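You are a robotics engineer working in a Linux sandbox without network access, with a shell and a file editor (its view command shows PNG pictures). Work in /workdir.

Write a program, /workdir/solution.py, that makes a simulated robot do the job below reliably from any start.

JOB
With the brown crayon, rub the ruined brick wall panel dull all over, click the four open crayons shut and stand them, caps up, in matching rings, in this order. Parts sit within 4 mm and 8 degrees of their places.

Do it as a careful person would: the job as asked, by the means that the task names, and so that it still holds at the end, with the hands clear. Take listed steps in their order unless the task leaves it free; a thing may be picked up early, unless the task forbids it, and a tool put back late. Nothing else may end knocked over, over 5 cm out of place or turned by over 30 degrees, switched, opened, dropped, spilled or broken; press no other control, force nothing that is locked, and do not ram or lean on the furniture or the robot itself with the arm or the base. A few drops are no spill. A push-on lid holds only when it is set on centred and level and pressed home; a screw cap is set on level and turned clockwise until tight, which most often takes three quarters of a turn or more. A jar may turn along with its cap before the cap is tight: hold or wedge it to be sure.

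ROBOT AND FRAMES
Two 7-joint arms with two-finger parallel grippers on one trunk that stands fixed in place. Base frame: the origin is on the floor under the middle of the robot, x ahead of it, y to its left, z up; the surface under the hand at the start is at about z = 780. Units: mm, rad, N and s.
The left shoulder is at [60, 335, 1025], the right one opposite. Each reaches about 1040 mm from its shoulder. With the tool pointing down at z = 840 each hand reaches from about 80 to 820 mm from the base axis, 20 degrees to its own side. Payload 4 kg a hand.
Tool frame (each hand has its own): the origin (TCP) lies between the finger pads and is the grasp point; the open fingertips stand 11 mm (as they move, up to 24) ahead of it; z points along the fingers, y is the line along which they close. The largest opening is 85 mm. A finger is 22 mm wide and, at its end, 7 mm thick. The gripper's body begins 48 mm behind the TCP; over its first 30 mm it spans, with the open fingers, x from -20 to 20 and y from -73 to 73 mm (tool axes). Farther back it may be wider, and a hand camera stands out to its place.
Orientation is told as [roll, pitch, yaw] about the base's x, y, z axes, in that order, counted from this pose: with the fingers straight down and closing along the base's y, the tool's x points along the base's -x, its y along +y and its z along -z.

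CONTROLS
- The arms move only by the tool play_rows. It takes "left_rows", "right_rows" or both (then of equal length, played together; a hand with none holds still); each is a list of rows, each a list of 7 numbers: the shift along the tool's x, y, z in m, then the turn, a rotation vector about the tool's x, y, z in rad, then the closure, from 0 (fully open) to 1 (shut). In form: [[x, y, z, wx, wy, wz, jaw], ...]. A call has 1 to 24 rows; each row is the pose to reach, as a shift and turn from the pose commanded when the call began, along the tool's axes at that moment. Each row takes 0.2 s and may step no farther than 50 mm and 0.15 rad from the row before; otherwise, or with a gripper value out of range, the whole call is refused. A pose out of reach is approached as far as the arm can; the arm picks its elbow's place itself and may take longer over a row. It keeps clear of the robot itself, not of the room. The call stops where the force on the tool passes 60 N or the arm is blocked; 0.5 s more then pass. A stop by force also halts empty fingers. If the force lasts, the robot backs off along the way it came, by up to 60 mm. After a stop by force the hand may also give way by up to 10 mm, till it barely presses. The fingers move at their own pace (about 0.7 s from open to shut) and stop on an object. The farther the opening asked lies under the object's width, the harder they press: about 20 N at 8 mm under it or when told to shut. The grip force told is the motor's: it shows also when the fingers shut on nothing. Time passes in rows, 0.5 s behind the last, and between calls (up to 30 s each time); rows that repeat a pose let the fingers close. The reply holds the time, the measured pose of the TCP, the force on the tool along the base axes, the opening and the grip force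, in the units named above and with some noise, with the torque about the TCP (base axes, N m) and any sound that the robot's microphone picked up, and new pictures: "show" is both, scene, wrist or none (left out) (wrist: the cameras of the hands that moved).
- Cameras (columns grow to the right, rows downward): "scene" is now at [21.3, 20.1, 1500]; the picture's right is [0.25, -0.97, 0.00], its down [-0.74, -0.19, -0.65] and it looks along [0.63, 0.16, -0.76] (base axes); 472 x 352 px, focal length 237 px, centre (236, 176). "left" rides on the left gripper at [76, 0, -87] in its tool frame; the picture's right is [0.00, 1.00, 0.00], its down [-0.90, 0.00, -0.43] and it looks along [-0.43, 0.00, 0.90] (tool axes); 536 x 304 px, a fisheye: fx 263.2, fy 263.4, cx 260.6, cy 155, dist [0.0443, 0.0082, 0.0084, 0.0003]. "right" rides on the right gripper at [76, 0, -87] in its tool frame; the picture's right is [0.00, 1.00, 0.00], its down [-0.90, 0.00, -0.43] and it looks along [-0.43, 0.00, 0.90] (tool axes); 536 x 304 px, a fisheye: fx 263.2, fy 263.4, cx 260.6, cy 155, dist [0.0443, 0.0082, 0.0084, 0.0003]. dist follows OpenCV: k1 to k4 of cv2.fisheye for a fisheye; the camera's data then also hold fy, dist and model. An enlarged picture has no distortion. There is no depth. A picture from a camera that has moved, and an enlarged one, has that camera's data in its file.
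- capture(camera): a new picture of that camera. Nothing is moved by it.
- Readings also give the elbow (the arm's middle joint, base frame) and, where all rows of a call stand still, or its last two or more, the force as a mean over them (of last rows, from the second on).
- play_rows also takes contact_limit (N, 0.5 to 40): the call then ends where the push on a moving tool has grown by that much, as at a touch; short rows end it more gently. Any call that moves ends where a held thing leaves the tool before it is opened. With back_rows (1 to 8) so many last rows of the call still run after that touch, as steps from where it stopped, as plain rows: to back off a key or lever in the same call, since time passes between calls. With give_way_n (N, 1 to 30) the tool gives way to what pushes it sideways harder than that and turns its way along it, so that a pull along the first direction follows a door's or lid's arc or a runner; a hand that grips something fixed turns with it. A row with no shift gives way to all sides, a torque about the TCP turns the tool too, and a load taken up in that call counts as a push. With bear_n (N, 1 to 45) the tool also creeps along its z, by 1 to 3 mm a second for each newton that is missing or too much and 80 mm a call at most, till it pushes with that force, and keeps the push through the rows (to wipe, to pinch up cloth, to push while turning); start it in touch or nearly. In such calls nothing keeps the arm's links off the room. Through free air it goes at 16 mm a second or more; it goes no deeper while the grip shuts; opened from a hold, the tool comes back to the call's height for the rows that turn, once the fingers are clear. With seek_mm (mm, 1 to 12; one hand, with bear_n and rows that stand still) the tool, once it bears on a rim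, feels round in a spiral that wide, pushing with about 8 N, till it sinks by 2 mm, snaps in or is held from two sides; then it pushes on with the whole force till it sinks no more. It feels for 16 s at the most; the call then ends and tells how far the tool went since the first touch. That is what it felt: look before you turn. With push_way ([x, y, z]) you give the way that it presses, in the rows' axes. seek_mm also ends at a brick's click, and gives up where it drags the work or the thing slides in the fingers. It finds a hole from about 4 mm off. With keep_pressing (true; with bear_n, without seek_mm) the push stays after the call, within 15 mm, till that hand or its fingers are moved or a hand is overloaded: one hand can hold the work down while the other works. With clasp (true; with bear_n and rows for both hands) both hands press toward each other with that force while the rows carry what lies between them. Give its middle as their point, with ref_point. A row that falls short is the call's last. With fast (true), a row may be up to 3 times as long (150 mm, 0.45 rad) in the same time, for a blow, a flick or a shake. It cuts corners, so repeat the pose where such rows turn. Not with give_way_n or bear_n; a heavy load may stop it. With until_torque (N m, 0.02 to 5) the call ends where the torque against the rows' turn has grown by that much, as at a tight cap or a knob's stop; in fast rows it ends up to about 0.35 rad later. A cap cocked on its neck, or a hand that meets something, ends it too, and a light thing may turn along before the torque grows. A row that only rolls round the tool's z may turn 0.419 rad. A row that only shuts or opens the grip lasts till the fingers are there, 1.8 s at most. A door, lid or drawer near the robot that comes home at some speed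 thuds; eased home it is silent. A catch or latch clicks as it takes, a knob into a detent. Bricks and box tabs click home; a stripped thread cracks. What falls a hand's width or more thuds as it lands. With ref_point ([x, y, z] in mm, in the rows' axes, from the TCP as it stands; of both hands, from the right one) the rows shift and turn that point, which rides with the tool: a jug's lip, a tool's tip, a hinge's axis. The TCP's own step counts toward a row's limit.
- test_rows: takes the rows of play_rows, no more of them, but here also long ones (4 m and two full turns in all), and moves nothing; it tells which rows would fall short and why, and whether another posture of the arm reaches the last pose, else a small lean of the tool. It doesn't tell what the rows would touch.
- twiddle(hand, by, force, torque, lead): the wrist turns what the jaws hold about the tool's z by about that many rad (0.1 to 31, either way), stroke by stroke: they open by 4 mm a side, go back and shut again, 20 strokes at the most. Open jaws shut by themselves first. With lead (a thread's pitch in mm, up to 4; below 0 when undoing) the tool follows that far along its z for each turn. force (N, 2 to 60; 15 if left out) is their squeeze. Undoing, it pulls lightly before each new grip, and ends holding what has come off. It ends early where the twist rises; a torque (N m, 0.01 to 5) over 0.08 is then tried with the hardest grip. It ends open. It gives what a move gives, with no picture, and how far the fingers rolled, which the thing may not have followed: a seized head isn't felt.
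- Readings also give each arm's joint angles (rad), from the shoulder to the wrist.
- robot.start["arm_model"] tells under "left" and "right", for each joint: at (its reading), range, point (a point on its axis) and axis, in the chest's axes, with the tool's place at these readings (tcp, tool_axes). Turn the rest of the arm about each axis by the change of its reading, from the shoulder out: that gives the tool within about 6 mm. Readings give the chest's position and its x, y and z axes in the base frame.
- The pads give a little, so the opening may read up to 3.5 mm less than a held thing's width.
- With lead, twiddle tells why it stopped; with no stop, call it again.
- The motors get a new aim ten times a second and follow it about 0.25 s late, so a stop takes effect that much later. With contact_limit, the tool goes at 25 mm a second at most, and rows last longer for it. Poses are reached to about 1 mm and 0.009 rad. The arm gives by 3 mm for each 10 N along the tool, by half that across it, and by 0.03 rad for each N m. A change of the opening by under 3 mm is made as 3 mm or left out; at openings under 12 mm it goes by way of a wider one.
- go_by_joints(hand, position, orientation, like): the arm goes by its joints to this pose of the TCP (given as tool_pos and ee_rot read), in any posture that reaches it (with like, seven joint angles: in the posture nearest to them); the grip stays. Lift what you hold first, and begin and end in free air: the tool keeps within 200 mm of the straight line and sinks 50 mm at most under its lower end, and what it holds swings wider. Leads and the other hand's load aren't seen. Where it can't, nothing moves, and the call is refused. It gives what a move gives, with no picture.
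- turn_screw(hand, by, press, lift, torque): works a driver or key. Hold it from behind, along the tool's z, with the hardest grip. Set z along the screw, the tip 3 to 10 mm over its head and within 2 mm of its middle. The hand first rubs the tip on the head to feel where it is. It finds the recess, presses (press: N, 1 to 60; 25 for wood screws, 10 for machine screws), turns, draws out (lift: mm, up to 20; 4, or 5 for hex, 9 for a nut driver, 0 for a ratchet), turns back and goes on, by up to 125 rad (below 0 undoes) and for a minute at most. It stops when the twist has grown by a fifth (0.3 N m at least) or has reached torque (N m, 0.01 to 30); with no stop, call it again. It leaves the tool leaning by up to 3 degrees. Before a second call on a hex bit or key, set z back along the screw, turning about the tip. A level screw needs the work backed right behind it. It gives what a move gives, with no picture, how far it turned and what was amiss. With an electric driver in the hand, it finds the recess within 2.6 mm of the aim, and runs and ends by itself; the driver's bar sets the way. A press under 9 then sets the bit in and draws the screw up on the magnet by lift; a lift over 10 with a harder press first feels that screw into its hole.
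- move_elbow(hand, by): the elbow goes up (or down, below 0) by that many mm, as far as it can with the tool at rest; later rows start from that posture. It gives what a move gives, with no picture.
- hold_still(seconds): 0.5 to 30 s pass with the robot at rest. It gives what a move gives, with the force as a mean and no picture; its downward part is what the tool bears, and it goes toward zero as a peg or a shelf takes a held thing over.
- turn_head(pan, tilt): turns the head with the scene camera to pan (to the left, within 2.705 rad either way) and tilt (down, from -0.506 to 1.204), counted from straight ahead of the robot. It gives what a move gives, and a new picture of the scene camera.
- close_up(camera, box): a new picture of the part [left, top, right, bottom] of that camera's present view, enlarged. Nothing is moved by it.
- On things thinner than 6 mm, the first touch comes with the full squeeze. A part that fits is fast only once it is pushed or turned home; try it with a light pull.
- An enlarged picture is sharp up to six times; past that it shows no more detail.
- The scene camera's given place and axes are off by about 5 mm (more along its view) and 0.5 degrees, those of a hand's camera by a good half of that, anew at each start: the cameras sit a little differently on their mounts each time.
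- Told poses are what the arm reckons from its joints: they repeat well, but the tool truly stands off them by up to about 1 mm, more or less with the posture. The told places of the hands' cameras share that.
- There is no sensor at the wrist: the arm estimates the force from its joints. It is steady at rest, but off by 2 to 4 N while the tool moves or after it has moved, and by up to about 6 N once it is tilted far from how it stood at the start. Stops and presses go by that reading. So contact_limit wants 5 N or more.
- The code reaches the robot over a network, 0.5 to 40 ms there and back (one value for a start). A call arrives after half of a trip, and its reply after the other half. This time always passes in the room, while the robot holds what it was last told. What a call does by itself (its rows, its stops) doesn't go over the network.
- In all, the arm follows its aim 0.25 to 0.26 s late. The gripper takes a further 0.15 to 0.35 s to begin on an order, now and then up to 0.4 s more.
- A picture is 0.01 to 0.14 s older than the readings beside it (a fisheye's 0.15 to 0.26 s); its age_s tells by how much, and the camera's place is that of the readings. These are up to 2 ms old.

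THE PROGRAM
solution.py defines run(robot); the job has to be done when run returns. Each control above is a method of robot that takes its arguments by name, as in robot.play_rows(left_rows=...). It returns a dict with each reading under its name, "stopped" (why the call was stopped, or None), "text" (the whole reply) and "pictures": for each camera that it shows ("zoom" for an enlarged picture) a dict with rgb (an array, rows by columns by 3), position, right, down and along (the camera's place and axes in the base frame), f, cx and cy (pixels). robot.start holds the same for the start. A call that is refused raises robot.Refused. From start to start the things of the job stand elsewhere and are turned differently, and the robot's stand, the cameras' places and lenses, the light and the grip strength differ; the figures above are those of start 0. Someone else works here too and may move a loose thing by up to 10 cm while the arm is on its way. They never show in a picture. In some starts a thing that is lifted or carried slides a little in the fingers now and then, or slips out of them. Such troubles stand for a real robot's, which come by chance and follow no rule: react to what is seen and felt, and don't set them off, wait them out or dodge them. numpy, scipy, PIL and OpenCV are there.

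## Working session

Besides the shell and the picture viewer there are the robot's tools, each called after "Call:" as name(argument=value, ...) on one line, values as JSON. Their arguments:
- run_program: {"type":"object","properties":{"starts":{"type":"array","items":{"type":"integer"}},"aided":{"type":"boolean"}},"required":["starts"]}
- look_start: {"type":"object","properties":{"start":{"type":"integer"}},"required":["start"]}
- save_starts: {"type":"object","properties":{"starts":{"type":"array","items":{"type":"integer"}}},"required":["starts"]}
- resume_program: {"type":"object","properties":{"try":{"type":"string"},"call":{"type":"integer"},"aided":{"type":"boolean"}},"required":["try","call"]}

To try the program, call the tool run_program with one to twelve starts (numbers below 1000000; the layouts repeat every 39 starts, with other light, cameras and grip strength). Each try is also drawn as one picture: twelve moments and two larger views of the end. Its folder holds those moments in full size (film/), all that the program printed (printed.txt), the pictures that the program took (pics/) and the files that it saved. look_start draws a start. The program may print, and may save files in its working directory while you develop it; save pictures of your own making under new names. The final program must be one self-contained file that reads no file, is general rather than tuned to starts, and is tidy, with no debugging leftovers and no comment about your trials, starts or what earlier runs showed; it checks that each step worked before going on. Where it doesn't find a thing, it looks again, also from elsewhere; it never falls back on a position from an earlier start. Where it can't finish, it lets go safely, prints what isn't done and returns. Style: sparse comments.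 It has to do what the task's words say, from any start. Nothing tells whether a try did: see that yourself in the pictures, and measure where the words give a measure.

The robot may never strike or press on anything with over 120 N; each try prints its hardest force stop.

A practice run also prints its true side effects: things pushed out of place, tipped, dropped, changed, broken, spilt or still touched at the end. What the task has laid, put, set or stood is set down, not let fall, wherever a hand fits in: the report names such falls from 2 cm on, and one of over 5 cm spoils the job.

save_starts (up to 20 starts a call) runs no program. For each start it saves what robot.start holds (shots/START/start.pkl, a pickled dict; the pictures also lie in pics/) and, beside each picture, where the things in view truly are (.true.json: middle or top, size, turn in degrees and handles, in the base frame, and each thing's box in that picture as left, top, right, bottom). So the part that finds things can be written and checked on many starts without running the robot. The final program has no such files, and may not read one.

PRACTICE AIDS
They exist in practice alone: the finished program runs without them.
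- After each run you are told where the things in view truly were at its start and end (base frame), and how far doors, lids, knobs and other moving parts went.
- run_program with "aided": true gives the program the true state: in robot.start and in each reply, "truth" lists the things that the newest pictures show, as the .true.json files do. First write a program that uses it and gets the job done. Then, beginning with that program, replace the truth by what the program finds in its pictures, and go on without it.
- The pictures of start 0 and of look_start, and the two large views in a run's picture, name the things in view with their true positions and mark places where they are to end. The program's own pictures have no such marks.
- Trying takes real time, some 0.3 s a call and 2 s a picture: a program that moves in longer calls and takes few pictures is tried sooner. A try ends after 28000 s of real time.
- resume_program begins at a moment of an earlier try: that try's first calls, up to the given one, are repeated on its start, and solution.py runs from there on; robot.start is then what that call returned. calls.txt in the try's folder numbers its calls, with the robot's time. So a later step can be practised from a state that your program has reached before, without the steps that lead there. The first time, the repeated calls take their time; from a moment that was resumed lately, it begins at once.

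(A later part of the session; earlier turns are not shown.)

```bash
cd /workdir; cat src/e_job.py
```

```text
# ---------------------------------------------------------------- the job

@dataclass
class Grip:
    """Take a rod at its place s, with that end (1: tip, -1: knob) ahead and the hand slanted or rolled."""
    s: float
    slant: float = 0.0
    ahead: int = 1
    roll: float = 0.0

    def pose(self, rod, hand):
        outward = bearing(rod.centre - hand.shoulder)
        if rod.upright:
            axis = np.array([0.64, 0.0, 0.768])
            held = replace(rod, centre=14.0 * UP + 8.2 * axis, axis=axis)
            return held.hand_pose(0.0, rod.centre, rod.axis, level(outward + hand.side * (1.2 + self.roll)))
        sin, cos = math.sin(self.slant), math.cos(self.slant)
        lowest = np.array([-11.0 if self.slant else 0.0, 0.0, FINGERTIP])
        axis = self.ahead * np.array([cos, 0.0, sin])
        held = replace(rod, centre=lowest + 6.0 * np.array([sin, 0.0, -cos]) - self.s * axis, axis=axis)
        across = np.cross(UP, rod.axis)
        across *= np.sign(across @ level(outward))
        return held.hand_pose(0.0, rod.centre, rod.axis, math.tan(self.roll) * across - UP)

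    def variants(self, rod):
        return [replace(self, roll=roll) for roll in (0.0, -0.4, 0.4, -0.85)] if rod.upright else [self]


def moving_grips(rod):
    """Any grip that will do to carry the rod; a rolled hand reaches farther."""
    if rod.upright:
        return [Grip(0.0, roll=roll) for roll in (0.0, -0.4, 0.4, -0.85, 0.9, 1.4)]
    aside = 12.0 if rod.kind == 'cap' else 28.0
    return [Grip(s, 0.0, ahead, roll) for s in (0.0, -aside, aside)
            for roll in (0.0, 0.1, 0.17, 0.24, 0.32, 0.42) for ahead in (1, -1)]


RUBBING_GRIP = Grip(17.0, math.radians(45))
CAPPING_GRIP = Grip(8.0)
CAP_GRIP = Grip(-8.0)
STANDING_GRIP = Grip(14.0, math.radians(45), -1)
MEETING = np.array([400.0, -70.0, 835.0])
LOOKOUTS = ((590, 150), (670, 200), (590, 20), (500, 130), (400, 110), (560, 320), (330, 260))
SIZES = {'panel': 115, 'stand': 80, 'crayon': 95, 'cap': 45}
SURE, LIKELY = 0.6, 0.42
RUBBING_FORCE = 3.5


def around(point, reach):
    return point[0] - reach, point[0] + reach, point[1] - reach, point[1] + reach


def circle(point, radius):
    return ring_outline([point], radius)[0]


class Job:
    def __init__(self, robot):
        self.robot, self.readings = robot, robot.start
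        self.left, self.right = self.hands = Hand(self, 'left'), Hand(self, 'right')
        self.places, self.doubted = {}, set()
        self.table_views, self.blocked = [], []
        self.mistakes, self.snags = defaultdict(list), defaultdict(list)
        self.strokes = {hand: 0 for hand in self.hands}
        self.rubbed, self.shut, self.stood = set(), set(), set()
        self.clicked = self.unsettled = False

    def call(self, control, **arguments):
        try:
            reply = getattr(self.robot, control)(**arguments)
        except self.robot.Refused as refusal:
            raise Trouble(f'{control} was refused: {refusal}') from None
        if 'left_tool_pos' in reply:
            self.readings = reply
        for sound in re.findall('snap|click|pop', str(reply.get('heard'))):
            self.clicked = sound != 'pop'
        return reply

    def other(self, hand):
        return self.left if hand is self.right else self.right

    def rods(self):
        return [thing for thing in self.places.values() if isinstance(thing, Rod)]

    def lose(self, rod):
        self.places[rod.name] = replace(rod, centre=flat(rod.centre) + MAT * UP, axis=level(bearing(rod.axis)))
        self.doubted.add(rod.name)

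    def check_holds(self):
        for hand in self.hands:
            if hand.held and hand.gap < 9:
                rod, hand.held = hand.rod, None
                self.lose(rod)
                raise Trouble(f'the {rod.name} slipped out of the fingers')

    def obstacles(self, target=None):
        """Upright cylinders (place, radius, top) around the things."""
        found = [(point, RADIUS, point[2] + (0.0 if rod.upright else RADIUS))
                 for rod in self.rods() if rod is not target for point in rod.points(7)]
        stand = self.places.get('stand')
        if stand:
            found += [(ring, 34.0, STAND_TOP) for ring in stand.rings.values()]
            found += [(stand.rings[colour], RADIUS, STAND_TOP + 100) for colour in self.stood]
        return found

    # ------------------------------------------------------------ finding things

    def find(self, name, view, area):
        """Candidates for the thing in this view, the best first, each with its score."""
        if name in ('panel', 'stand'):
            found = (find_panel if name == 'panel' else find_stand)(view, area)
        else:
            colour, part = name.split()
            odds = {'cap': 1.0} if part == 'cap' else {'shut': 1.0, 'open': 0.72} if colour in self.shut else {'open': 1.0}
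            found = [(score * odds[kind], rod) for kind in odds
                     for score, rod in find_rods(view, area, colour, kind, self.places.get('panel'))
                     if not self.taken(rod, view.eye)]
        return sorted(((score * self.trust(name, thing.centre), thing) for score, thing in found), key=lambda t: -t[0])

    def trust(self, name, point):
        """Lower where the thing was thought to be before, and was not."""
        return (1.0, 0.75, 0.6)[min(2, sum(apart(point, wrong) < 15 for wrong in self.mistakes[name]))]

    def doubt(self, name):
        self.mistakes[name].append(self.places[name].centre)
        self.doubted.add(name)

    def taken(self, rod, eye):
        """Whether the stand fills that place in the picture or, for a cap, its crayon does."""
        stand, crayon = self.places.get('stand'), self.places.get(rod.colour + ' crayon')
        # The stand's reflection in the mat looks like a brown cap.
        heights = np.linspace(2 * MAT - STAND_TOP if rod.name == 'brown cap' else MAT, STAND_TOP, 9)
        sight = rod.centre + np.outer(heights - rod.centre[2], eye - rod.centre) / (eye[2] - rod.centre[2])
        if stand and np.linalg.norm((sight - stand.centre)[:, :2], axis=1).min() < 58:
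            return True
        return rod.kind == 'cap' and crayon and crayon.name not in self.doubted and rod.distance(crayon) < 8

    def look_down(self, hand, x, y):
        self.other(hand).rest()
        p = np.array([x, y, 1070.0])
        R = pointing_down(hand.side * max(0.0, hand.side * bearing(p - hand.shoulder) + 0.3))
        hand.jaw = 0.0
        hand.travel(p, R)
        hand.move(hand.pos)
        return hand.view()

    def judge(self, name, hand, point):
        """The best candidate in an enlarged view of that place."""
        size = SIZES[name.split()[-1]]
        return next(iter(self.find(name, hand.view(circle(point, size), 0), around(point, size))), (0.0, None))

    def spot(self, name, hand, wide):
        """Take candidates from a wide view and judge each in an enlarged one. Returns the best."""
        hint = self.places.get(name) or self.places.get('panel')
        found = [(score - (0.001 * max(0.0, apart(thing.centre, hint.centre) - 220) if hint else 0), thing.centre)
                 for score, thing in self.find(name, wide, BENCH)]
        tried, best = [], (0.0, None)
        for score, point in sorted(found, key=lambda t: -t[0]):
            steep = angle_between(wide.eye - point, UP) < 0.72
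            if score > 0.3 and steep and len(tried) < 3 and best[0] < SURE and all(apart(point, p) > 30 for p in tried):
                tried.append(point)
                best = max(best, self.judge(name, hand, point), key=lambda t: t[0])
        return best

    def note(self, name, thing):
        self.places[name] = thing
        self.doubted.discard(name)
        if isinstance(thing, Rod) and thing.kind == 'open' and thing.colour in self.shut:
            self.shut.remove(thing.colour)

    def unknown(self, names):
        return [name for name in names if name not in self.places or name in self.doubted]

    def search(self, names):
        """Look from one high viewpoint after another until these things are found."""
        lookouts = [(hand, x, y * hand.side) for x, y in LOOKOUTS for hand in self.hands if not hand.held]
        if names[0] in self.places:
            lookouts.sort(key=lambda t: apart(t[1:], self.places[names[0]].centre[:2]))
        best = dict.fromkeys(names, (0.0, None))
        for count, (hand, x, y) in enumerate(lookouts, 1):
            if not self.unknown(names):
                return
            wide = self.look_down(hand, x, y)
            for name in self.unknown(names):
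                best[name] = score, thing = max(best[name], self.spot(name, hand, wide), key=lambda t: t[0])
                if score > (SURE if count < len(lookouts) else LIKELY):
                    self.note(name, thing)

    def where(self, name):
        self.search([name])
        if self.unknown([name]):
            raise Trouble(f'the {name} is not to be seen')
        return self.places[name]

    def look_again(self, hand, name):
        """A near look at a thing from where the hand is. Tells whether it has kept its place."""
        old = self.places[name]
        score, new = self.judge(name, hand, old.centre)
        if score > LIKELY and apart(new.centre, old.centre) < 12:
            self.note(name, new)
            return not isinstance(new, Rod) or (new.axis @ old.axis > 0.96 and new.kind == old.kind)
        self.doubt(name)
        if score < SURE:
            score, new = self.spot(name, hand, hand.view())
        if score > SURE:
            self.note(name, new)
        return False

    def survey(self):
        for hand in self.hands:
            self.other(hand).rest()
            hand.calibrate()
            view = self.look_down(hand, 400, 110 * hand.side)
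            hand.gains = white_gains(view)
            self.table_views.append(view)
        self.search(['stand', 'panel'] + [f'{colour} {part}' for part in ('crayon', 'cap') for colour in COLOURS])
        self.where('stand')

    # ------------------------------------------------------------ taking and laying down

    def over(self, hand, rod, grip):
        """Where to look at the rod from before taking it; a standing cap shows best from above."""
        R = grip.pose(rod, hand)[1]
        return hand.hover(rod.points().mean(0), pointing_down(yaw_and_lean(R)[0]) if rod.upright else R)

    def first_grip(self, hand, rod, grips, least):
        def poses(grip):
            p, R = grip.pose(rod, hand)
            return [self.over(hand, rod, grip), (p, R), (p - 6 * UP, R)]

        self.other(hand).rest()
        untried = [grip for grip in grips if sum(apart(rod.at(grip.s), snag) < 8 for snag in self.snags[rod.name]) < 2]
        return hand.choose(untried, poses, 30, rod, least)

    def take(self, hand, name, grips, least):
        """Pick the thing up with the first grip that is in reach and has that much room; False if there is none."""
        for _ in range(4):
            rod = self.where(name)
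            grip = self.first_grip(hand, rod, grips(rod), least)
            if not grip:
                return False
            hand.jaw = 0.0
            hand.travel(*self.over(hand, rod, grip))
            hand.move(hand.pos)
            if self.look_again(hand, name):
                self.close_on(hand, self.places[name], grip)
                return True
        raise Trouble(f'the {name} does not lie still')

    def close_on(self, hand, rod, grip):
        p, R = grip.pose(rod, hand)
        back = -30 * R[:, 2] if rod.upright else 20 * UP
        hand.set_gap(36 if rod.upright else 30)
        if rod.upright:
            hand.move(p + back + 35 * UP, R)
        hand.move(p + back, R)
        hand.settle(p + back, R, 1.0)
        if rod.upright:
            hand.touch_down(p, R, 0)
        else:
            hand.touch_down(p, R, 9)
            if grip.roll:
                hand.set_gap(20)
                hand.touch_down(p, R, 9)
            hand.move(hand.pos + 1.0 * UP)
        if apart(hand.pos, p) < 10:
            hand.set_gap(0)
        if not 11 < hand.gap < 18:
            self.snags[rod.name].append(rod.at(grip.s))
            if len(self.snags[rod.name]) % 3 == 0:
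                self.doubt(rod.name)
            hand.set_gap(max(hand.gap, 30))
            hand.move(hand.pos + 2 * back)
            raise Trouble(f'the fingers did not get round the {rod.name}')
        p, R = hand.pose
        held = rod.carried(R.T, -R.T @ p)
        hand.held = replace(held, centre=held.centre * [1, 0, 1], axis=unit(held.axis * [1, 0, 1]))
        del self.places[rod.name]
        self.mistakes[rod.name], self.snags[rod.name] = [], []
        hand.move(p + 25 * UP, step=12.0)

    def free_place(self, rod, wish, axis):
        """The nearest place to wish on bare table, with room for the fingers."""
        along, across = np.meshgrid(np.arange(rod.span[0] - 12, rod.span[1] + 13, 4), np.arange(-28, 29, 4))
        patch = along.reshape(-1, 1) * axis + across.reshape(-1, 1) * np.cross(UP, axis)
        grid = itertools.product(range(330, 431, 10), range(-300, 371, 10))
        for x, y in sorted(grid, key=lambda t: math.hypot(2 * (t[0] - wish[0]), t[1] - wish[1])):
            place = replace(rod, centre=np.array([x, y, TABLE + RADIUS]), axis=axis)
            if (all(place.distance(other) > 44 for other in self.rods() + self.blocked)
                    and any(view.bare(patch + [x, y, TABLE]) for view in self.table_views)):
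                return place
        raise Trouble('there is no free place on the table')

    def lay(self, hand, taker):
        """Lay what the hand holds on the table, at a place and heading that suit the hand that takes it next."""
        wish, heading = (370, 50 if taker is self.left else -130), math.pi
        if hand.held.kind == 'shut':
            wish, heading = (370, 240 if hand is self.left else 50), math.pi / 4
        self.other(hand).rest()
        for change in (0.0, 0.6, -0.6, 1.3, -1.3, math.pi):
            place = self.free_place(hand.held, wish, level(heading + change))
            p, R = hand.held.hand_pose(0.0, place.centre, place.axis, -UP)
            if hand.reaches((p + 28 * UP, R), (p - 8 * UP, R)):
                break
        hand.travel(p + 28 * UP, R)
        with suppress(Trouble):
            hand.inspect()
        p, R = hand.held.hand_pose(0.0, place.centre, place.axis, -UP)
        p[2] = max(p[2], TABLE + FINGERTIP * -R[2, 2] + 11 * abs(R[2, 0]))
        hand.move(p + 12 * UP, R)
        if not hand.touch_down(p, R, 14) or hand.pos[2] > p[2] + 9:
            self.blocked.append(place)
            hand.move(p + 30 * UP)
            raise Trouble(f'the {place.name} did not come to lie on the table')
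        hand.move(hand.pos + 0.8 * UP)
        self.places[place.name], hand.held = place, None
        hand.set_gap(20)
        hand.set_gap(34)
        hand.move(hand.pos + 45 * UP)

    def bring_within_reach(self, hand, name, grip):
        """If the hand cannot take the thing like that, have either hand lay it, or what hems it in, on free table."""
< truncated lines 325-328 >
...ther) < 35]
        helpers = sorted((h for h in self.hands if not h.held), key=lambda h: apart(h.shoulder, rod.centre))
        for least, thing, helper in itertools.product((ROOMY, TIGHT), [name, *near], helpers):
            if self.take(helper, thing, moving_grips, least):
                self.lay(helper, hand)
                return
        self.doubt(name)
        self.snags[name] = []
        raise Trouble(f'the {name} is out of reach')

    def fetch(self, hand, name, grip):
        for _ in range(4):
            self.bring_within_reach(hand, name, grip)
            if self.take(hand, name, grip.variants, ROOMY):
                return
        raise Trouble(f'the {name} is out of reach')

    # ------------------------------------------------------------ rubbing

    def hold_panel(self, hand):
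        """Press the shut fingers on this hand's end of the panel."""
        def pose(option):
            v, heading, lean = option
            panel = self.places['panel']
            fingers = math.sin(lean) * level(panel.angle - math.pi / 2 - hand.side * heading) - math.cos(lean) * UP
            R = frame(np.cross(np.cross(fingers, UP), fingers), fingers)
            return panel.at(hand.side * (panel.half[0] - 12), v) - R @ [-11, 0, FINGERTIP], R

        for _ in range(5):
            panel = self.where('panel')
            self.other(hand).rest()
            hand.jaw = 0.0
            options = list(itertools.product((0.0, -30.0, 30.0), (1.35, 1.05, 0.75, 1.65), (0.8, 0.65)))
            option = hand.choose(options, lambda option: [hand.hover(panel.centre, pose(option)[1], 250), pose(option)], 0)
            if not option:
                raise Trouble('there is no room to hold the panel')
            hand.travel(*hand.hover(panel.centre, pose(option)[1], 250))
            hand.move(hand.pos)
            if not self.look_again(hand, 'panel'):
                continue
            p, R = pose(option)
            hand.set_gap(0)
            hand.travel(p + 14 * UP, R)
            if hand.touch_down(p, R, 10) and abs(hand.pos[2] - p[2]) < 4.5:
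                hand.bear([hand.pose] * 5, 15.0, keep_pressing=True)
                if self.panel_stays(hand):
                    return
            hand.lift(45)
        raise Trouble('the panel could not be held down')

    def panel_stays(self, holder):
        old = self.places['panel']
        score, new = fit_panel(holder.view(), old)
        if score > 0.35:
            self.places['panel'] = new
        return score > 0.35 and apart(new.centre, old.centre) < 8

    def lanes(self, hand, skew):
        """Zigzag strokes over this hand's half of the panel, as (u, v) points: away from the robot and back."""
        length, width = (half - 4.5 for half in self.places['panel'].half)
        us = np.linspace(length, -4.0, 17)
        rise = math.tan(skew) * (us - us.mean())
        vs = np.linspace(-1, 1, 21) * (width + abs(rise[0]))
        vs = np.r_[vs, vs[::-1], vs[0]]
        return [list(zip(hand.side * us[::way], np.clip(np.linspace(a, b, len(us)) + rise[::way], -width, width)))
                for a, b, way in zip(vs, vs[1:], itertools.cycle((1, -1)))]

    def rub(self, hand):
        """Rub slowly, lest the wax be pushed in, and the way the fingers close, lest the crayon turn between them."""
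        def pose(u, v, skew, lift=0.0):
            panel = self.places['panel']
            fingers = level(panel.angle - math.pi / 2 - hand.side * skew)
            return hand.held.hand_pose(hand.held.span[1], panel.at(u, v) + lift * UP, -UP, fingers)

        holder = self.other(hand)
        self.fetch(hand, 'brown crayon', RUBBING_GRIP)
        self.hold_panel(holder)
        length, width = self.places['panel'].half
        corners = list(itertools.product((hand.side * length, 0.0), (-width, width)))
        skew = hand.choose((0.3, 0.45, 0.6, 0.15, 0.8), lambda skew: [pose(*corner, skew) for corner in corners])
        if not skew:
            raise Trouble('the panel is out of reach')
        lanes = self.lanes(hand, skew)
        hand.travel(*pose(hand.side * 20, 0, skew, 28))
        force = float(np.clip(RUBBING_FORCE + hand.idle_force(), 1.0, 8.0))
        self.check_wax(hand, *pose(0, 0, skew, 10))
        while self.strokes[hand] < len(lanes):
            batch = lanes[self.strokes[hand]:self.strokes[hand] + 14]
            hand.move(*pose(*batch[0][0], skew, 10))
            if not hand.touch_down(*pose(*batch[0][0], skew), 24):
                raise Trouble('the crayon did not meet the panel')
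            start = hand.pos[2]
            for lane in batch:
                height = hand.pos[2]
                hand.bear([(flat(p) + height * UP, R) for p, R in (pose(u, v, skew) for u, v in lane)], force)
                if abs(hand.pos[2] - start) > 4:
                    raise Trouble('the crayon gave way on the panel')
            hand.lift(16)
            if not self.panel_stays(holder):
                raise Trouble('the panel has moved')
            self.check_wax(hand, *pose(0, 0, skew, 10))
            self.strokes[hand] += len(batch)
        self.rubbed.add(hand)
        holder.lift(45)
        self.lay(hand, self.left)

    def check_wax(self, hand, p, R):
        """Show the crayon to both cameras, since it may creep round between the fingers."""
        hand.move(p, R)
        views = [hand.view(hand.rod.points(), 22), self.other(hand).view(hand.rod.at(np.array([25.0, 70.0])), 22)]
        score, seen = fit_held(hand.held, *hand.pose, views)
        tip = seen.points()[1]
        if score > 0.25 and apart(tip, hand.held.points()[1]) > 3.5:
            axis = unit((tip - hand.held.at(RUBBING_GRIP.s)) * [1, 0, 1])
            hand.held = replace(seen, centre=tip - seen.span[1] * axis, axis=axis)
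        if abs(angle_between(hand.held.axis, X) - RUBBING_GRIP.slant) > 0.15:
            raise Trouble('the brown crayon has turned in the fingers')

    # ------------------------------------------------------------ capping

    def meeting_pose(self, hand, distance):
        """Crayon and cap face each other along y, their ends that far from the meeting point."""
        roll = math.radians(50 if hand is self.left else -20)
        return hand.held.hand_pose(hand.held.span[1], MEETING + hand.side * distance * Y, -hand.side * Y,
                                   -UP * math.cos(roll) - X * math.sin(roll))

    def inspect_both(self, search):
        crayon, cap = self.left.rod, self.right.rod
        points = np.vstack([crayon.at(np.array([15.0, crayon.span[1]])), cap.at(np.array([0.0, CAP_HALF]))])
        views = [hand.view(points, 16 if search else 12) for hand in self.hands]
        self.left.inspect(views, search)
        self.right.inspect(views[::-1], search)

    def cap_pose(self, s):
        """The right hand's pose that has the cap's mouth at place s of the crayon."""
        crayon = self.left.rod
        return self.right.held.hand_pose(CAP_HALF, crayon.at(s), -crayon.axis, self.right.rot[:, 2])

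    def mouth(self):
        crayon = self.left.rod
        return (self.right.rod.at(CAP_HALF) - crayon.centre) @ crayon.axis

    def cap(self, colour):
        left, right = self.hands
        self.bring_within_reach(left, colour + ' crayon', CAPPING_GRIP)
        self.fetch(right, colour + ' cap', CAP_GRIP)
        self.fetch(left, colour + ' crayon', CAPPING_GRIP)
        tip = left.held.span[1]
        left.travel(*self.meeting_pose(left, 0))
        right.travel(*self.meeting_pose(right, 70))
        right.move(*self.meeting_pose(right, 30))
        for hand in self.hands:
            hand.inspect()
        if (PAD_MIDDLE - left.held.centre) @ left.held.axis > 20 or (PAD_MIDDLE - right.held.centre) @ right.held.axis > 8:
            raise Trouble('too little of the crayon or cap stands out of the fingers')
        left.move(*self.meeting_pose(left, 0))
        for _ in range(3):
            self.line_up(tip)
            if self.push_cap_home():
                break
            for _ in range(2):
                right.move(*self.cap_pose(tip + 11), 8.0)
        else:
            raise Trouble(f'the {colour} cap did not click')
        self.shut.add(colour)
        left.held, right.held = replace(left.held, kind='shut'), None
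        right.set_gap(20)
        right.set_gap(34)
        right.move(right.pos - 25 * right.rot[:, 2] - 20 * Y + 25 * UP)
        self.lay(left, left)

    def line_up(self, tip):
        """Bring the cap's mouth before the wax, until both cameras see it in line."""
        for k in range(4):
            self.right.settle(*self.cap_pose(tip + (6 if k else 11)))
            self.inspect_both(k == 0)
            if k and apart(self.right.pos, self.cap_pose(self.mouth())[0]) < 1.2:
                break
        self.right.settle(*self.cap_pose(tip + 3), 0.3)

    def push_cap_home(self):
        right, self.clicked = self.right, False
        for s in (46.0, SHOULDER - 2):
            if right.feel(*self.cap_pose(s), 6.0):
                break
        for limit in (13.0, 19.0):
            if not self.clicked and self.mouth() < SHOULDER + 9:
                right.feel(right.pos + 2.2 * limit * right.rod.axis, right.rot, limit)
        return self.clicked

    # ------------------------------------------------------------ standing

    def watch(self, ring):
        """Have the right hand look at the ring from the side, across the left hand's line of sight."""
        def pose(option):
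            heading, lean = option
            R = turn(0.45 * X - lean * Y) @ pointing_down(0.0)
            return ring + 200 * UP - 245 * level(heading) - R @ CAMERA, R

        hand = self.right
        hand.jaw = 0.8
        option = hand.choose([(1.25, 0.1), (1.15, 0.25), (1.0, 0.4), (0.9, 0.55)], lambda option: [pose(option)])
        if not option:
            raise Trouble('the stand is out of reach')
        hand.travel(*pose(option))
        hand.move(hand.pos)

    def see_ring(self, colour, views):
        rings = self.places['stand'].rings
        scores, points = zip(*(fit_ring(view, rings[colour], colour) for view in views))
        if min(scores) < 0.5:
            self.doubted.add('stand')
            raise Trouble(f'the {colour} ring is not where it was')
        rings[colour] = cross_sights(views, points) if len(views) > 1 else points[0]
        return rings[colour]

    def lower_crayon(self, p, R):
        """From the pose p, R at the ring's mouth down to its floor. A crayon caught half way is stirred free."""
        hand = self.left
        hand.settle(p + 3 * UP, R)
        for _ in range(4):
            hand.feel(p - 52 * UP, R)
            depth = p[2] - hand.pos[2]
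            if not 6 < depth < 30:
                return depth >= 30
            free = p + (3 - depth) * UP
            hand.play([(q, R) for q in [free, *circle(free, 2.0)[::3], free, free]])
        return False

    def stand_up(self, colour):
        def pose(lift, fingers):
            return hand.held.hand_pose(KNOB_END, ring + lift * UP, UP, fingers)

        hand = self.left
        ring = self.where('stand').rings[colour]
        self.fetch(hand, colour + ' crayon', STANDING_GRIP)
        if colour not in self.shut:
            raise Trouble(f'the {colour} crayon has lost its cap')
        ways = [level(a) for a in (0.1, 0.35, -0.15)]
        fingers = next((way for way in ways if hand.reaches(pose(25, way), pose(-45, way))), None)
        if fingers is None:
            raise Trouble('the stand is out of reach')
        self.watch(ring)
        ring = self.see_ring(colour, [self.right.view(circle(ring, 18), 14)])
        hand.travel(*pose(24, fingers))
        for aside in (0.0, -1.5, 1.5):
            for k in range(4):
                points = np.vstack([circle(ring, 18), hand.rod.at(np.array([KNOB_END, 10.0]))])
                views = [h.view(points, 14) for h in self.hands]
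                ring = self.see_ring(colour, views)
                hand.inspect(views, k == 0)
                if k and apart(hand.pos[:2], pose(0, fingers)[0][:2]) < 2:
                    break
                hand.settle(*pose(14, fingers))
            p, R = pose(0, fingers)
            if self.lower_crayon(p + aside * Y, R):
                break
            hand.move(flat(hand.pos) + (p[2] + 20) * UP)
        else:
            raise Trouble(f'the {colour} crayon did not go into its ring')
        hand.move(hand.pos + 0.8 * UP)
        crayon, hand.held = hand.rod, None
        self.stood.add(colour)
        hand.set_gap(19)
        hand.set_gap(28)
        hand.move(hand.pos - 50 * hand.rot[:, 2] - 30 * fingers, step=12.0)
        if standing_likeness(self.right.view(crayon.at(np.array([-20.0, 75.0])), 20), crayon) < 0.3:
            self.stood.remove(colour)
            self.lose(crayon)
            raise Trouble(f'the {colour} crayon does not stand in its ring')

    # ------------------------------------------------------------ the whole

    def let_go(self):
        """Back both hands off and lay down whatever they hold."""
        if self.left.held and self.right.held and self.left.rod.distance(self.right.rod) < 12:
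            self.right.move(self.right.pos - 45 * self.right.rod.axis, step=8.0)
        for hand in self.hands:
            hand.lift(35)
        for hand in self.hands:
            if hand.held:
                self.lay(hand, hand)

    def to_do(self):
        """The steps that are left, in their order; the far rings are filled first."""
        stand = self.places.get('stand')
        far_first = sorted(COLOURS, key=lambda c: -stand.rings[c] @ level(0.1)) if stand else COLOURS
        return ([('finding the things', self.survey)] * (not stand)
                + [(f'rubbing the {h.name} half of the panel', partial(self.rub, h))
                   for h in (self.right, self.left) if h not in self.rubbed]
                + [(f'capping the {c} crayon', partial(self.cap, c)) for c in COLOURS if c not in self.shut]
                + [(f'standing the {c} crayon', partial(self.stand_up, c)) for c in far_first if c not in self.stood])

    def try_to(self, step):
        try:
            if self.unsettled:
                self.let_go()
            self.unsettled = False
            for hand in self.hands:
                hand.unwind()
            step()
        except Trouble as trouble:
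            self.unsettled = True
            print(f'Trouble: {trouble}.')

    def work(self):
        tries = Counter()
        while self.to_do():
            what, step = self.to_do()[0]
            tries[what, sum(self.strokes.values())] += 1
            if max(tries.values()) > 6:
                break
            self.try_to(step)
        for hand in self.hands * 2:
            self.try_to(hand.rest)
        left = [what for what, _ in self.to_do()]
        print('Not done: ' + ', '.join(left) + '.' if left else 'Done.')


def run(robot):
    Job(robot).work()
```

```bash
cd /workdir; sed -n 320,332p src/e_job.py; cat src/d_hand.py
```

```text
        hand.set_gap(34)
        hand.move(hand.pos + 45 * UP)

    def bring_within_reach(self, hand, name, grip):
        """If the hand cannot take the thing like that, have either hand lay it, or what hems it in, on free table."""
        rod = self.where(name)
        if self.first_grip(hand, rod, grip.variants(rod), ROOMY):
            return
        near = [other.name for other in self.rods() if other is not rod and rod.distance(other) < 35]
        helpers = sorted((h for h in self.hands if not h.held), key=lambda h: apart(h.shoulder, rod.centre))
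        for least, thing, helper in itertools.product((ROOMY, TIGHT), [name, *near], helpers):
            if self.take(helper, thing, moving_grips, least):
                self.lay(helper, hand)


# ---------------------------------------------------------------- one arm

def straight(start, end, step=35.0):
    """Poses from start (left out) to end, in steps that a row may take."""
    (p, R), (q, S) = start, end
    twist = Rotation.from_matrix(R.T @ S).as_rotvec()
    n = max(1, math.ceil(apart(p, q) / step), math.ceil(np.linalg.norm(twist) / 0.12))
    return [(p + (q - p) * k / n, R @ turn(twist * k / n)) for k in range(1, n + 1)]


def yaw_and_lean(R):
    cross = np.cross(-UP, R[:, 2])
    lean = cross * angle_between(-UP, R[:, 2]) / max(np.linalg.norm(cross), 1e-9)
    return bearing(-turn(-lean) @ R[:, 0]), lean


class Hand:
    def __init__(self, job, name):
        self.job, self.name = job, name
        self.side = 1 if name == 'left' else -1
        self.shoulder = np.array([60.0, 335.0 * self.side, 1025.0])
        self.jaw = 0.0
        self.held = None
        self.lens = job.readings['pictures'][name]
        self.camera_shift, self.gains = np.zeros(3), 1.0

    def reading(self, key):
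        return np.array(self.job.readings[f'{self.name}_{key}'], float)

    @property
    def pos(self):
        return self.reading('tool_pos')

    @property
    def rot(self):
        return Rotation.from_euler('xyz', self.reading('ee_rot')).as_matrix() @ pointing_down(0)

    @property
    def pose(self):
        return self.pos, self.rot

    @property
    def gap(self):
        return float(self.reading('finger_gap'))

    @property
    def rod(self):
        """What the hand holds, in the base frame."""
        return self.held.carried(self.rot, self.pos)

    def rows(self, poses):
        p, R = self.pose
        return {self.name + '_rows': [
            [float(v) for v in (*(R.T @ (q - p) / 1000), *Rotation.from_matrix(R.T @ S).as_rotvec(), self.jaw)]
            for q, S in poses]}

    def play(self, poses, **options):
        for k in range(0, len(poses), 24):
            part = poses[k:k + 24]
            reply = self.job.call('play_rows', **self.rows(part), **options)
            self.job.check_holds()
            if reply['stopped'] and 'contact_limit' in options:
                break
            strayed = apart(self.pos, part[-1][0]) > 12 or np.trace(self.rot.T @ part[-1][1]) < 2.99
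            if reply['stopped'] or (strayed and not options):
                raise Trouble(f'the {self.name} hand did not get there: {reply["stopped"] or "it fell short"}')
        return reply

    def move(self, p, R=None, step=25.0):
        path = straight(self.pose, (p, self.rot if R is None else R), step)
        self.play(path + path[-1:])

    def lift(self, height):
        """Straight up, also out of a push, during which the hand's aim lies deeper than the hand."""
        self.play(straight(self.pose, (self.pos + height * UP, self.rot), 12.0), show='none')

    def settle(self, p, R, within=0.5):
        for _ in range(3):
            self.move(p, R, 10.0)
            if apart(self.pos, p) < within:
                break

    def feel(self, p, R, limit=5.0):
        """Go toward p until the hand meets something; tells whether it did."""
        return bool(self.play(straight(self.pose, (p, R), 4.0), contact_limit=limit)['stopped'])

    def touch_down(self, p, R, past):
        """Feel for what is expected at p. An early stop may be noise in the force, so it is tried again."""
        for _ in range(3):
            touched = self.feel(p - past * UP, R)
            if self.pos[2] < p[2] + 4.5:
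                break
        return touched

    def bear(self, poses, force, **options):
        return self.play(poses, bear_n=force, push_way=[float(v) for v in self.rot.T @ -UP], **options)

    def idle_force(self):
        """The upward force that the arm reads here in free air; it differs from one move to the next."""
        p, forces = self.pos, []
        for way in (X, Y, -X, -Y):
            self.move(p + 6 * way)
            forces.append(self.reading('ft_force')[2])
        return np.mean(forces)

    def set_gap(self, gap):
        self.jaw = 1 - gap / 85
        self.play([self.pose] * 2)

    def windup(self, p, R):
        """How far the hand is turned from the end of the last joint's range, where the camera faces the shoulder."""
        outward = bearing(p - 300 * R[:, 2] - self.shoulder)
        return (self.side * (yaw_and_lean(R)[0] - outward) + 0.3) % (2 * math.pi) - 0.3

    def hull(self, gap=None):
        """Spheres (x, y, z, radius) around the hand and what it holds."""
        half = (max(self.gap, 85 * (1 - self.jaw)) if gap is None else gap) / 2
        spheres = [(0, way * (half + y), z, r) for way in (1, -1) for y, z, r in ((3, 12, 13), (12, -30, 22))]
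        spheres += [(0, 0, z, 50) for z in (-95, -160, -230, -300)] + [(*(CAMERA + y * Y), 28) for y in (-30, 30)]
        if self.held:
            spheres += [(*point, RADIUS) for point in self.held.points(6)]
        return np.array(spheres, float)

    def clearance(self, p, R, gap, target):
        """The room between the hand at that pose and the other hand or any thing but its target."""
        other = self.job.other(self)
        mine, theirs = self.hull(gap), other.hull()
        centres = mine[:, :3] @ R.T + p
        gaps = [np.linalg.norm(centres[:, None] - (theirs[:, :3] @ other.rot.T + other.pos), axis=-1) - theirs[:, 3]]
        for centre, radius, top in self.job.obstacles(target):
            beside = np.linalg.norm((centres - centre)[:, :2], axis=1) - radius
            gaps.append(np.hypot(np.maximum(beside, 0), np.maximum(centres[:, 2] - top, 0)))
        return (np.column_stack(gaps).min(1) - mine[:, 3]).min()

    def choose(self, options, poses, gap=None, target=None, least=TIGHT):
        """The first option whose poses are in reach and clear of everything, else the roomiest in reach."""
        rooms = [min(4.0, *(self.clearance(*pose, gap, target) for pose in poses(option))) for option in options]
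        for k in np.argsort(np.negative(rooms), kind='stable'):
            if rooms[k] > least and self.reaches(*poses(options[k])):
                return options[k]
        return None

    def clear_height(self, p, R, hull):
        """The lowest height at which the hand, turned so, passes over everything at p."""
        offsets = hull[:, :3] @ R.T
        floor = np.full(len(hull), MAT + 26)
        for centre, radius, top in self.job.obstacles():
            near = np.linalg.norm((p + offsets - centre)[:, :2], axis=1) < radius + hull[:, 3] + 15
            floor[near] = np.maximum(floor[near], top + 14)
        return (floor + hull[:, 3] - offsets[:, 2]).max()

    def route(self, p, R):
        """Corners of a way to p, R that passes over everything and turns the wrist within its range."""
        start, S = self.pose
        (yaw0, lean0), (yaw1, lean1) = yaw_and_lean(S), yaw_and_lean(R)
        wound = self.windup(start, S)
        wound += 2 * math.pi * round((math.pi - self.reading('joint angles')[6] - wound) / (2 * math.pi))
        yaw1 += 2 * math.pi * round((self.side * (self.windup(p, R) - wound) - (yaw1 - yaw0)) / (2 * math.pi))
        hull, way = self.hull(), []
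        for t in np.linspace(0, 1, 25):
            q = start + t * (p - start)
            Q = turn(lean0 + t * (lean1 - lean0)) @ pointing_down(yaw0 + t * (yaw1 - yaw0))
            way.append((q, Q, self.clear_height(q, Q, hull)))
        top = max(z for *_, z in way)
        ends = np.linspace(max(top, start[2]), max(top, p[2]), len(way))
        return [(flat(q) + z * UP, Q) for (q, Q, _), z in zip(way, ends)][::3] + [(p, R)]

    def reaches(self, *poses):
        if any(apart(p - 300 * R[:, 2], self.shoulder) > 830 for p, R in poses):
            return False
        reply = self.job.call('test_rows', **self.rows(self.route(*poses[0]) + list(poses[1:])))
        return 'every row is in reach' in reply['text'].lower()

    def travel(self, p, R):
        up, *over, down = self.route(p, R)
        path = straight(self.pose, up, 20.0) + [up]
        for pose in over:
            path += straight(path[-1], pose)
        self.play(path + path[-1:] + straight(path[-1], down, 20.0) + [down])

    def rest(self):
        """Out of the other hand's way; near it, the hand first goes aside and only then turns."""
        if self.pos[1] * self.side > 290 and self.pos[0] < 420:
            return
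        if apart(self.pos, self.job.other(self).pos) < 220:
            p = self.pos + 100 * self.side * Y
            self.travel(flat(p) + max(p[2], self.clear_height(p, self.rot, self.hull())) * UP, self.rot)
        p, R = np.array([370.0, 340.0 * self.side, 0.0]), pointing_down(self.side)
        self.travel(p + UP * (self.clear_height(p, R, self.hull()) if self.held else 930.0), R)

    def unwind(self):
        """Where the arm is twisted, go by the joints to an easy posture, high up and to the side."""
        easy = np.array([0.0, 0.0, 0.0, 1.55, 0.0, 1.6, 2.1])
        if np.all(np.abs(self.reading('joint angles') - easy) < [1.3, 1.6, 1.3, 9, 1.3, 1.6, 9]):
            return
        if self.pos[2] < 990:
            self.job.other(self).rest()
            self.play(straight(self.pose, (flat(self.pos) + 1000 * UP, self.rot)), show='none')
        with suppress(Trouble):
            self.job.call('go_by_joints', hand=self.name, position=[400.0, 340.0 * self.side, 1080.0],
                          orientation=[0.0, 0.0, float(self.side)], like=easy.tolist())

    def view(self, points=None, margin=20.0):
        """A picture of the hand's camera: all of it, or enlarged around these points."""
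        if points is None:
            picture = self.job.call('capture', camera=self.name)['pictures'][self.name]
        else:
            lens = self.lens
            size = np.array(lens['rgb'].shape[1::-1])
            axes = np.array([[0, 1, 0], [-0.903, 0, -0.431], [-0.431, 0, 0.903]])
            seen = ((np.reshape(points, (-1, 3)) - self.pos) @ self.rot - CAMERA - self.camera_shift) @ axes.T
            uv = project(lens, seen)
            half = min(np.ptp(uv, axis=0).max() / 2 + margin * lens['f'] / np.linalg.norm(seen, axis=1).min(), size[1] / 2)
            middle = np.clip((uv.min(0) + uv.max(0)) / 2, half, size - half)
            box = [int(v) for v in (*(middle - half), *(middle + half))]
            picture = self.job.call('close_up', camera=self.name, box=box)['pictures']['zoom']
        return View(picture, self.rot @ self.camera_shift, self.gains)

    def hover(self, point, R, distance=200.0):
        """The pose from which the camera has the point well in view."""
        return point - R @ (CAMERA + distance * np.array([-0.35, 0, 0.937])), R

    def calibrate(self):
        found = []
        for x, y in ((305, 150), (320, 250), (350, 60), (280, 200)):
            self.travel(np.array([x, y * self.side, 880.0]), pointing_down(0.15 * self.side))
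            p, R = self.pose
            view = self.view(p + np.array([[11, 48, 11], [-11, -48, -12]]) @ R.T, 10)
            found.append(finger_shift(view, p, R, self.gap))
            if found[-1][0] > 0.8:
                break
        self.camera_shift = max(found, key=lambda t: t[0])[1]

    def inspect(self, views=(), search=True):
        """Measure anew how the rod sits in the fingers; the first view has to be this hand's own."""
        score, held = fit_held(self.held, *self.pose, views or [self.view(self.rod.points(), 22)], search)
        if score < 0.25:
            raise Trouble(f'the {held.name} is not seen as it should be in the fingers')
        self.held = held
```

```bash
cd /workdir; cat src/a_geometry.py src/c_things.py
```

```text
"""Rub the brick panel with the brown crayon, cap the four crayons and stand them in their rings."""
import itertools
import math
import re
from collections import Counter, defaultdict
from contextlib import suppress
from dataclasses import dataclass, replace
from functools import partial

import cv2
import numpy as np
from scipy.optimize import least_squares
from scipy.spatial.transform import Rotation

X, Y, UP = np.eye(3)
COLOURS = ('brown', 'yellow', 'green', 'red')

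# Heights in the base frame and sizes of the things, in mm.
TABLE, MAT = 780.0, 786.0
PANEL_HALF, PANEL_TOP = (73.0, 55.0), MAT + 7
STAND_TOP, RING_PITCH, RING_RADIUS = MAT + 48, 50.0, 17.5
RADIUS = 7.5
BENCH = (250.0, 870.0, -480.0, 480.0)
KNOB_END, SHOULDER, CAP_HALF = -61.0, 35.5, 20.0

# In the tool's axes, in mm.
FINGERTIP = 23.5
PAD_MIDDLE = np.array([0.0, 0.0, 15.0])
CAMERA = np.array([76.0, 0.0, -87.0])

# Least room around the hand, in mm; its model is a little larger than the hand.
ROOMY, TIGHT = -3.0, -12.0


class Trouble(Exception):
    """A step did not go as it should and has to be tried again."""


def unit(v):
    return np.asarray(v, float) / np.linalg.norm(v)


def turn(vector):
    return Rotation.from_rotvec(vector).as_matrix()


def level(angle):
    return np.array([math.cos(angle), math.sin(angle), 0.0])


def bearing(v):
    return math.atan2(v[1], v[0])


def flat(v):
    return np.array([v[0], v[1], 0.0])


def apart(a, b):
    return float(np.linalg.norm(np.asarray(a) - b))


def angle_between(a, b):
    return math.acos(np.clip(unit(a) @ unit(b), -1, 1))


def frame(x, toward):
    """Axes with x as given and z as near to toward as it can be."""
    y = unit(np.cross(toward, x))
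    return np.column_stack([unit(x), y, np.cross(unit(x), y)])


def pointing_down(yaw):
    return frame(-level(yaw), -UP)


def ramp(v, zero, one):
    return np.clip((v - zero) / (one - zero), 0, 1)


@dataclass
class Rod:
    """A crayon ('open' or 'shut') or a 'cap'; its axis points to the tip or the cap's mouth."""
    colour: str
    kind: str
    centre: np.ndarray
    axis: np.ndarray

    @property
    def name(self):
        return self.colour + (' cap' if self.kind == 'cap' else ' crayon')

    @property
    def span(self):
        if self.kind == 'cap':
            return -CAP_HALF, CAP_HALF
        if self.kind == 'shut':
            return KNOB_END, SHOULDER + 2 * CAP_HALF
        return KNOB_END, 70.5 if self.colour == 'brown' else 56.5

    @property
    def sections(self):
        """(from, to, radius, tint) along the axis."""
        back, front = self.span
        if self.kind == 'cap':
            return [(back, front, RADIUS, self.colour)]
        body = [(back, -43.0, 7.15, self.colour), (-35.0, SHOULDER, RADIUS, 'white')]
        if self.kind == 'shut':
            return body + [(SHOULDER, front, RADIUS, self.colour)]
        return body + [(42.5, 56.5, 5.0, self.colour)]

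    @property
    def ends(self):
        """(place, way, radius) of each end but the wax, which may stand out more or less."""
        ends = [(self.span[0], -1, self.sections[0][2]), (self.span[1], 1, RADIUS)]
        return ends[:1] if self.kind == 'open' else ends

    @property
    def marks(self):
        """(place, way, radius) of each border between white and colour; the white lies that way."""
        if self.kind == 'cap':
            return []
        white_neck = self.kind == 'open' and self.colour != 'brown'
        return [(-43.0, 1, 7.3), (-40.0, -1, RADIUS), (-35.0, 1, RADIUS),
                (42.5, -1, 5.5) if white_neck else (SHOULDER, -1, RADIUS)]

    @property
    def upright(self):
        return abs(self.axis[2]) > 0.7

    def at(self, s):
        return self.centre + np.multiply.outer(s, self.axis)

    def points(self, count=2):
        return self.at(np.linspace(*self.span, count))

    def distance(self, other):
        return np.linalg.norm(self.points(20)[:, None] - other.points(20), axis=-1).min()

    def carried(self, R, p):
        return replace(self, centre=R @ self.centre + p, axis=R @ self.axis)

    def hand_pose(self, s, point, axis, fingers):
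        """For a rod in the tool's axes: the tool's pose that brings its place s to the point, along axis."""
        R = frame(axis, fingers) @ frame(self.axis, UP).T
        return point - R @ self.at(s), R


@dataclass
class Panel:
    centre: np.ndarray
    angle: float
    half: tuple = PANEL_HALF

    def at(self, u, v):
        """Point of the top: u runs to the robot's left, v away from the robot."""
        return (self.centre + np.multiply.outer(u, level(self.angle))
                + np.multiply.outer(v, level(self.angle - math.pi / 2)))

    def holds(self, point):
        return np.all(np.abs((turn(-self.angle * UP) @ (point - self.centre))[:2]) < self.half)


@dataclass
class Stand:
    centre: np.ndarray
    rings: dict


# ---------------------------------------------------------------- panel and stand

def panel_outline(panel, eye):
    """Silhouette of the panel: the foot of the sides that face the eye, else the edge of the top."""
    parts = []
    t = np.linspace(-0.85, 0.85, 14)
    for u, v in ((1, 0), (-1, 0), (0, 1), (0, -1)):
        points = panel.at(panel.half[0] * (u + t * abs(v)), panel.half[1] * (v + t * abs(u)))
        normal = panel.at(u, v) - panel.centre
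        if normal @ (eye - points[0]) > 0:
            points[:, 2] = MAT
        parts.append((points, np.tile(normal, (len(t), 1)), np.tile(3 * np.cross(UP, normal), (len(t), 1))))
    return [np.vstack(column) for column in zip(*parts)]


def panel_likeness(view, panel, margin):
    u, v = np.meshgrid(*(np.linspace(-h + 3, h - 3, 13) for h in panel.half))
    points, normals, _ = panel_outline(panel, view.eye)
    inner, outer = (view.shade('warm', points + d * normals).mean() for d in (-margin, margin))
    return min(1.0, view.shade('brick', panel.at(u, v)).mean() / 0.35) * (inner - outer)


def shifted(panel, x):
    return replace(panel, centre=panel.centre + [x[0], x[1], 0], angle=panel.angle + x[2] / 80)


def fit_panel(view, panel):
    panel = shifted(panel, climb(lambda x: panel_likeness(view, shifted(panel, x), 4), [0] * 3, [4] * 3, 2)[1])
    x, _ = fit_edges([view], lambda x, _: panel_outline(shifted(panel, x), view.eye), [5.0] * 3, (5, 3),
                     lambda v: v.tint('warm'))
    panel = shifted(panel, x)
    return panel_likeness(view, panel, 3), panel


def find_panel(view, area):
    found = []
    for spot in view.spots('brick', PANEL_TOP, 90, area, 3):
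        start = Panel(spot, 0.0)
        _, x = max((climb(lambda x: panel_likeness(view, shifted(start, x), 12), [0, 0, 80 * angle], [12] * 3, 2)
                    for angle in np.radians(np.arange(0, 180, 20))), key=lambda t: t[0])
        score, panel = fit_panel(view, shifted(start, x))
        quarters = round(panel.angle / (math.pi / 2)) - 1
        half = PANEL_HALF[::-1] if quarters % 2 else PANEL_HALF
        found.append((score, Panel(panel.centre, panel.angle - quarters * math.pi / 2, half)))
    return found


def ring_outline(centres, radius=RING_RADIUS):
    normals = np.array([level(a) for a in np.linspace(0, 2 * math.pi, 32, endpoint=False)] * len(centres))
    return np.repeat(centres, 32, 0) + radius * normals, normals, np.cross(UP, normals)


def ring_likeness(view, centre, colour):
    on, off = (ring_outline([centre], r)[0] for r in (13.5, 21.0))
    if colour != 'brown':
        return view.shade(colour, on).mean() - view.shade(colour, off).mean()
    dark, light = (view.sample(view.rgb, points).max(1) for points in (on, off))
    return ramp(dark / (light + 0.01), 0.9, 0.65).mean()


def find_stand(view, area):
    def corners(x):
        reach = RING_PITCH / math.sqrt(2)
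        return np.array([[x[0], x[1], STAND_TOP] + reach * level(x[2] / 35 + k * math.pi / 2) for k in range(4)])

    def score(x, order):
        return np.mean([ring_likeness(view, centre, colour) for centre, colour in zip(corners(x), order)])

    trials = []
    for spot in view.spots('green', STAND_TOP, 45, area, 4):
        _, (gx, gy) = climb(lambda x: ring_likeness(view, [*x, STAND_TOP], 'green'), spot[:2], [6, 6], 3)
        for angle in np.radians(np.arange(0, 360, 10)):
            x = [*([gx, gy] - RING_PITCH / math.sqrt(2) * level(angle)[:2]), 35 * angle]
            for rest in itertools.permutations(('brown', 'yellow', 'red')):
                trials.append((score(x, ('green', *rest)), x, ('green', *rest)))
    if not trials:
        return []
    _, x, order = max(trials, key=lambda t: t[0])
    _, x = climb(lambda x: score(x, order), x, [2, 2, 2], 2)
    x += fit_edges([view], lambda d, _: ring_outline(corners(x + d)), [4.0] * 3, (4, 2.5))[0]
    return [(score(x, order), Stand(corners(x).mean(0), dict(zip(order, corners(x)))))]


def fit_ring(view, centre, colour):
    _, x = climb(lambda x: ring_likeness(view, centre + flat(x), colour) - 0.004 * np.hypot(*x), [0, 0], [3, 3], 2)
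    x += fit_edges([view], lambda d, _: ring_outline([centre + flat(x + d)]), [3.0, 3.0], (4, 2.5))[0]
    return ring_likeness(view, centre + flat(x), colour), centre + flat(x)


def cross_sights(views, points):
    """Where two lines of sight cross, seen from above. Each view is moved up or down to agree with that."""
    sights = [point - view.eye for view, point in zip(views, points)]
    beyond = np.linalg.solve(np.transpose([sights[0][:2], -sights[1][:2]]), (points[1] - points[0])[:2])
    for view, sight, share in zip(views, sights, beyond):
        view.eye = view.eye - share * sight[2] * UP
    return points[0] + beyond[0] * flat(sights[0])
```

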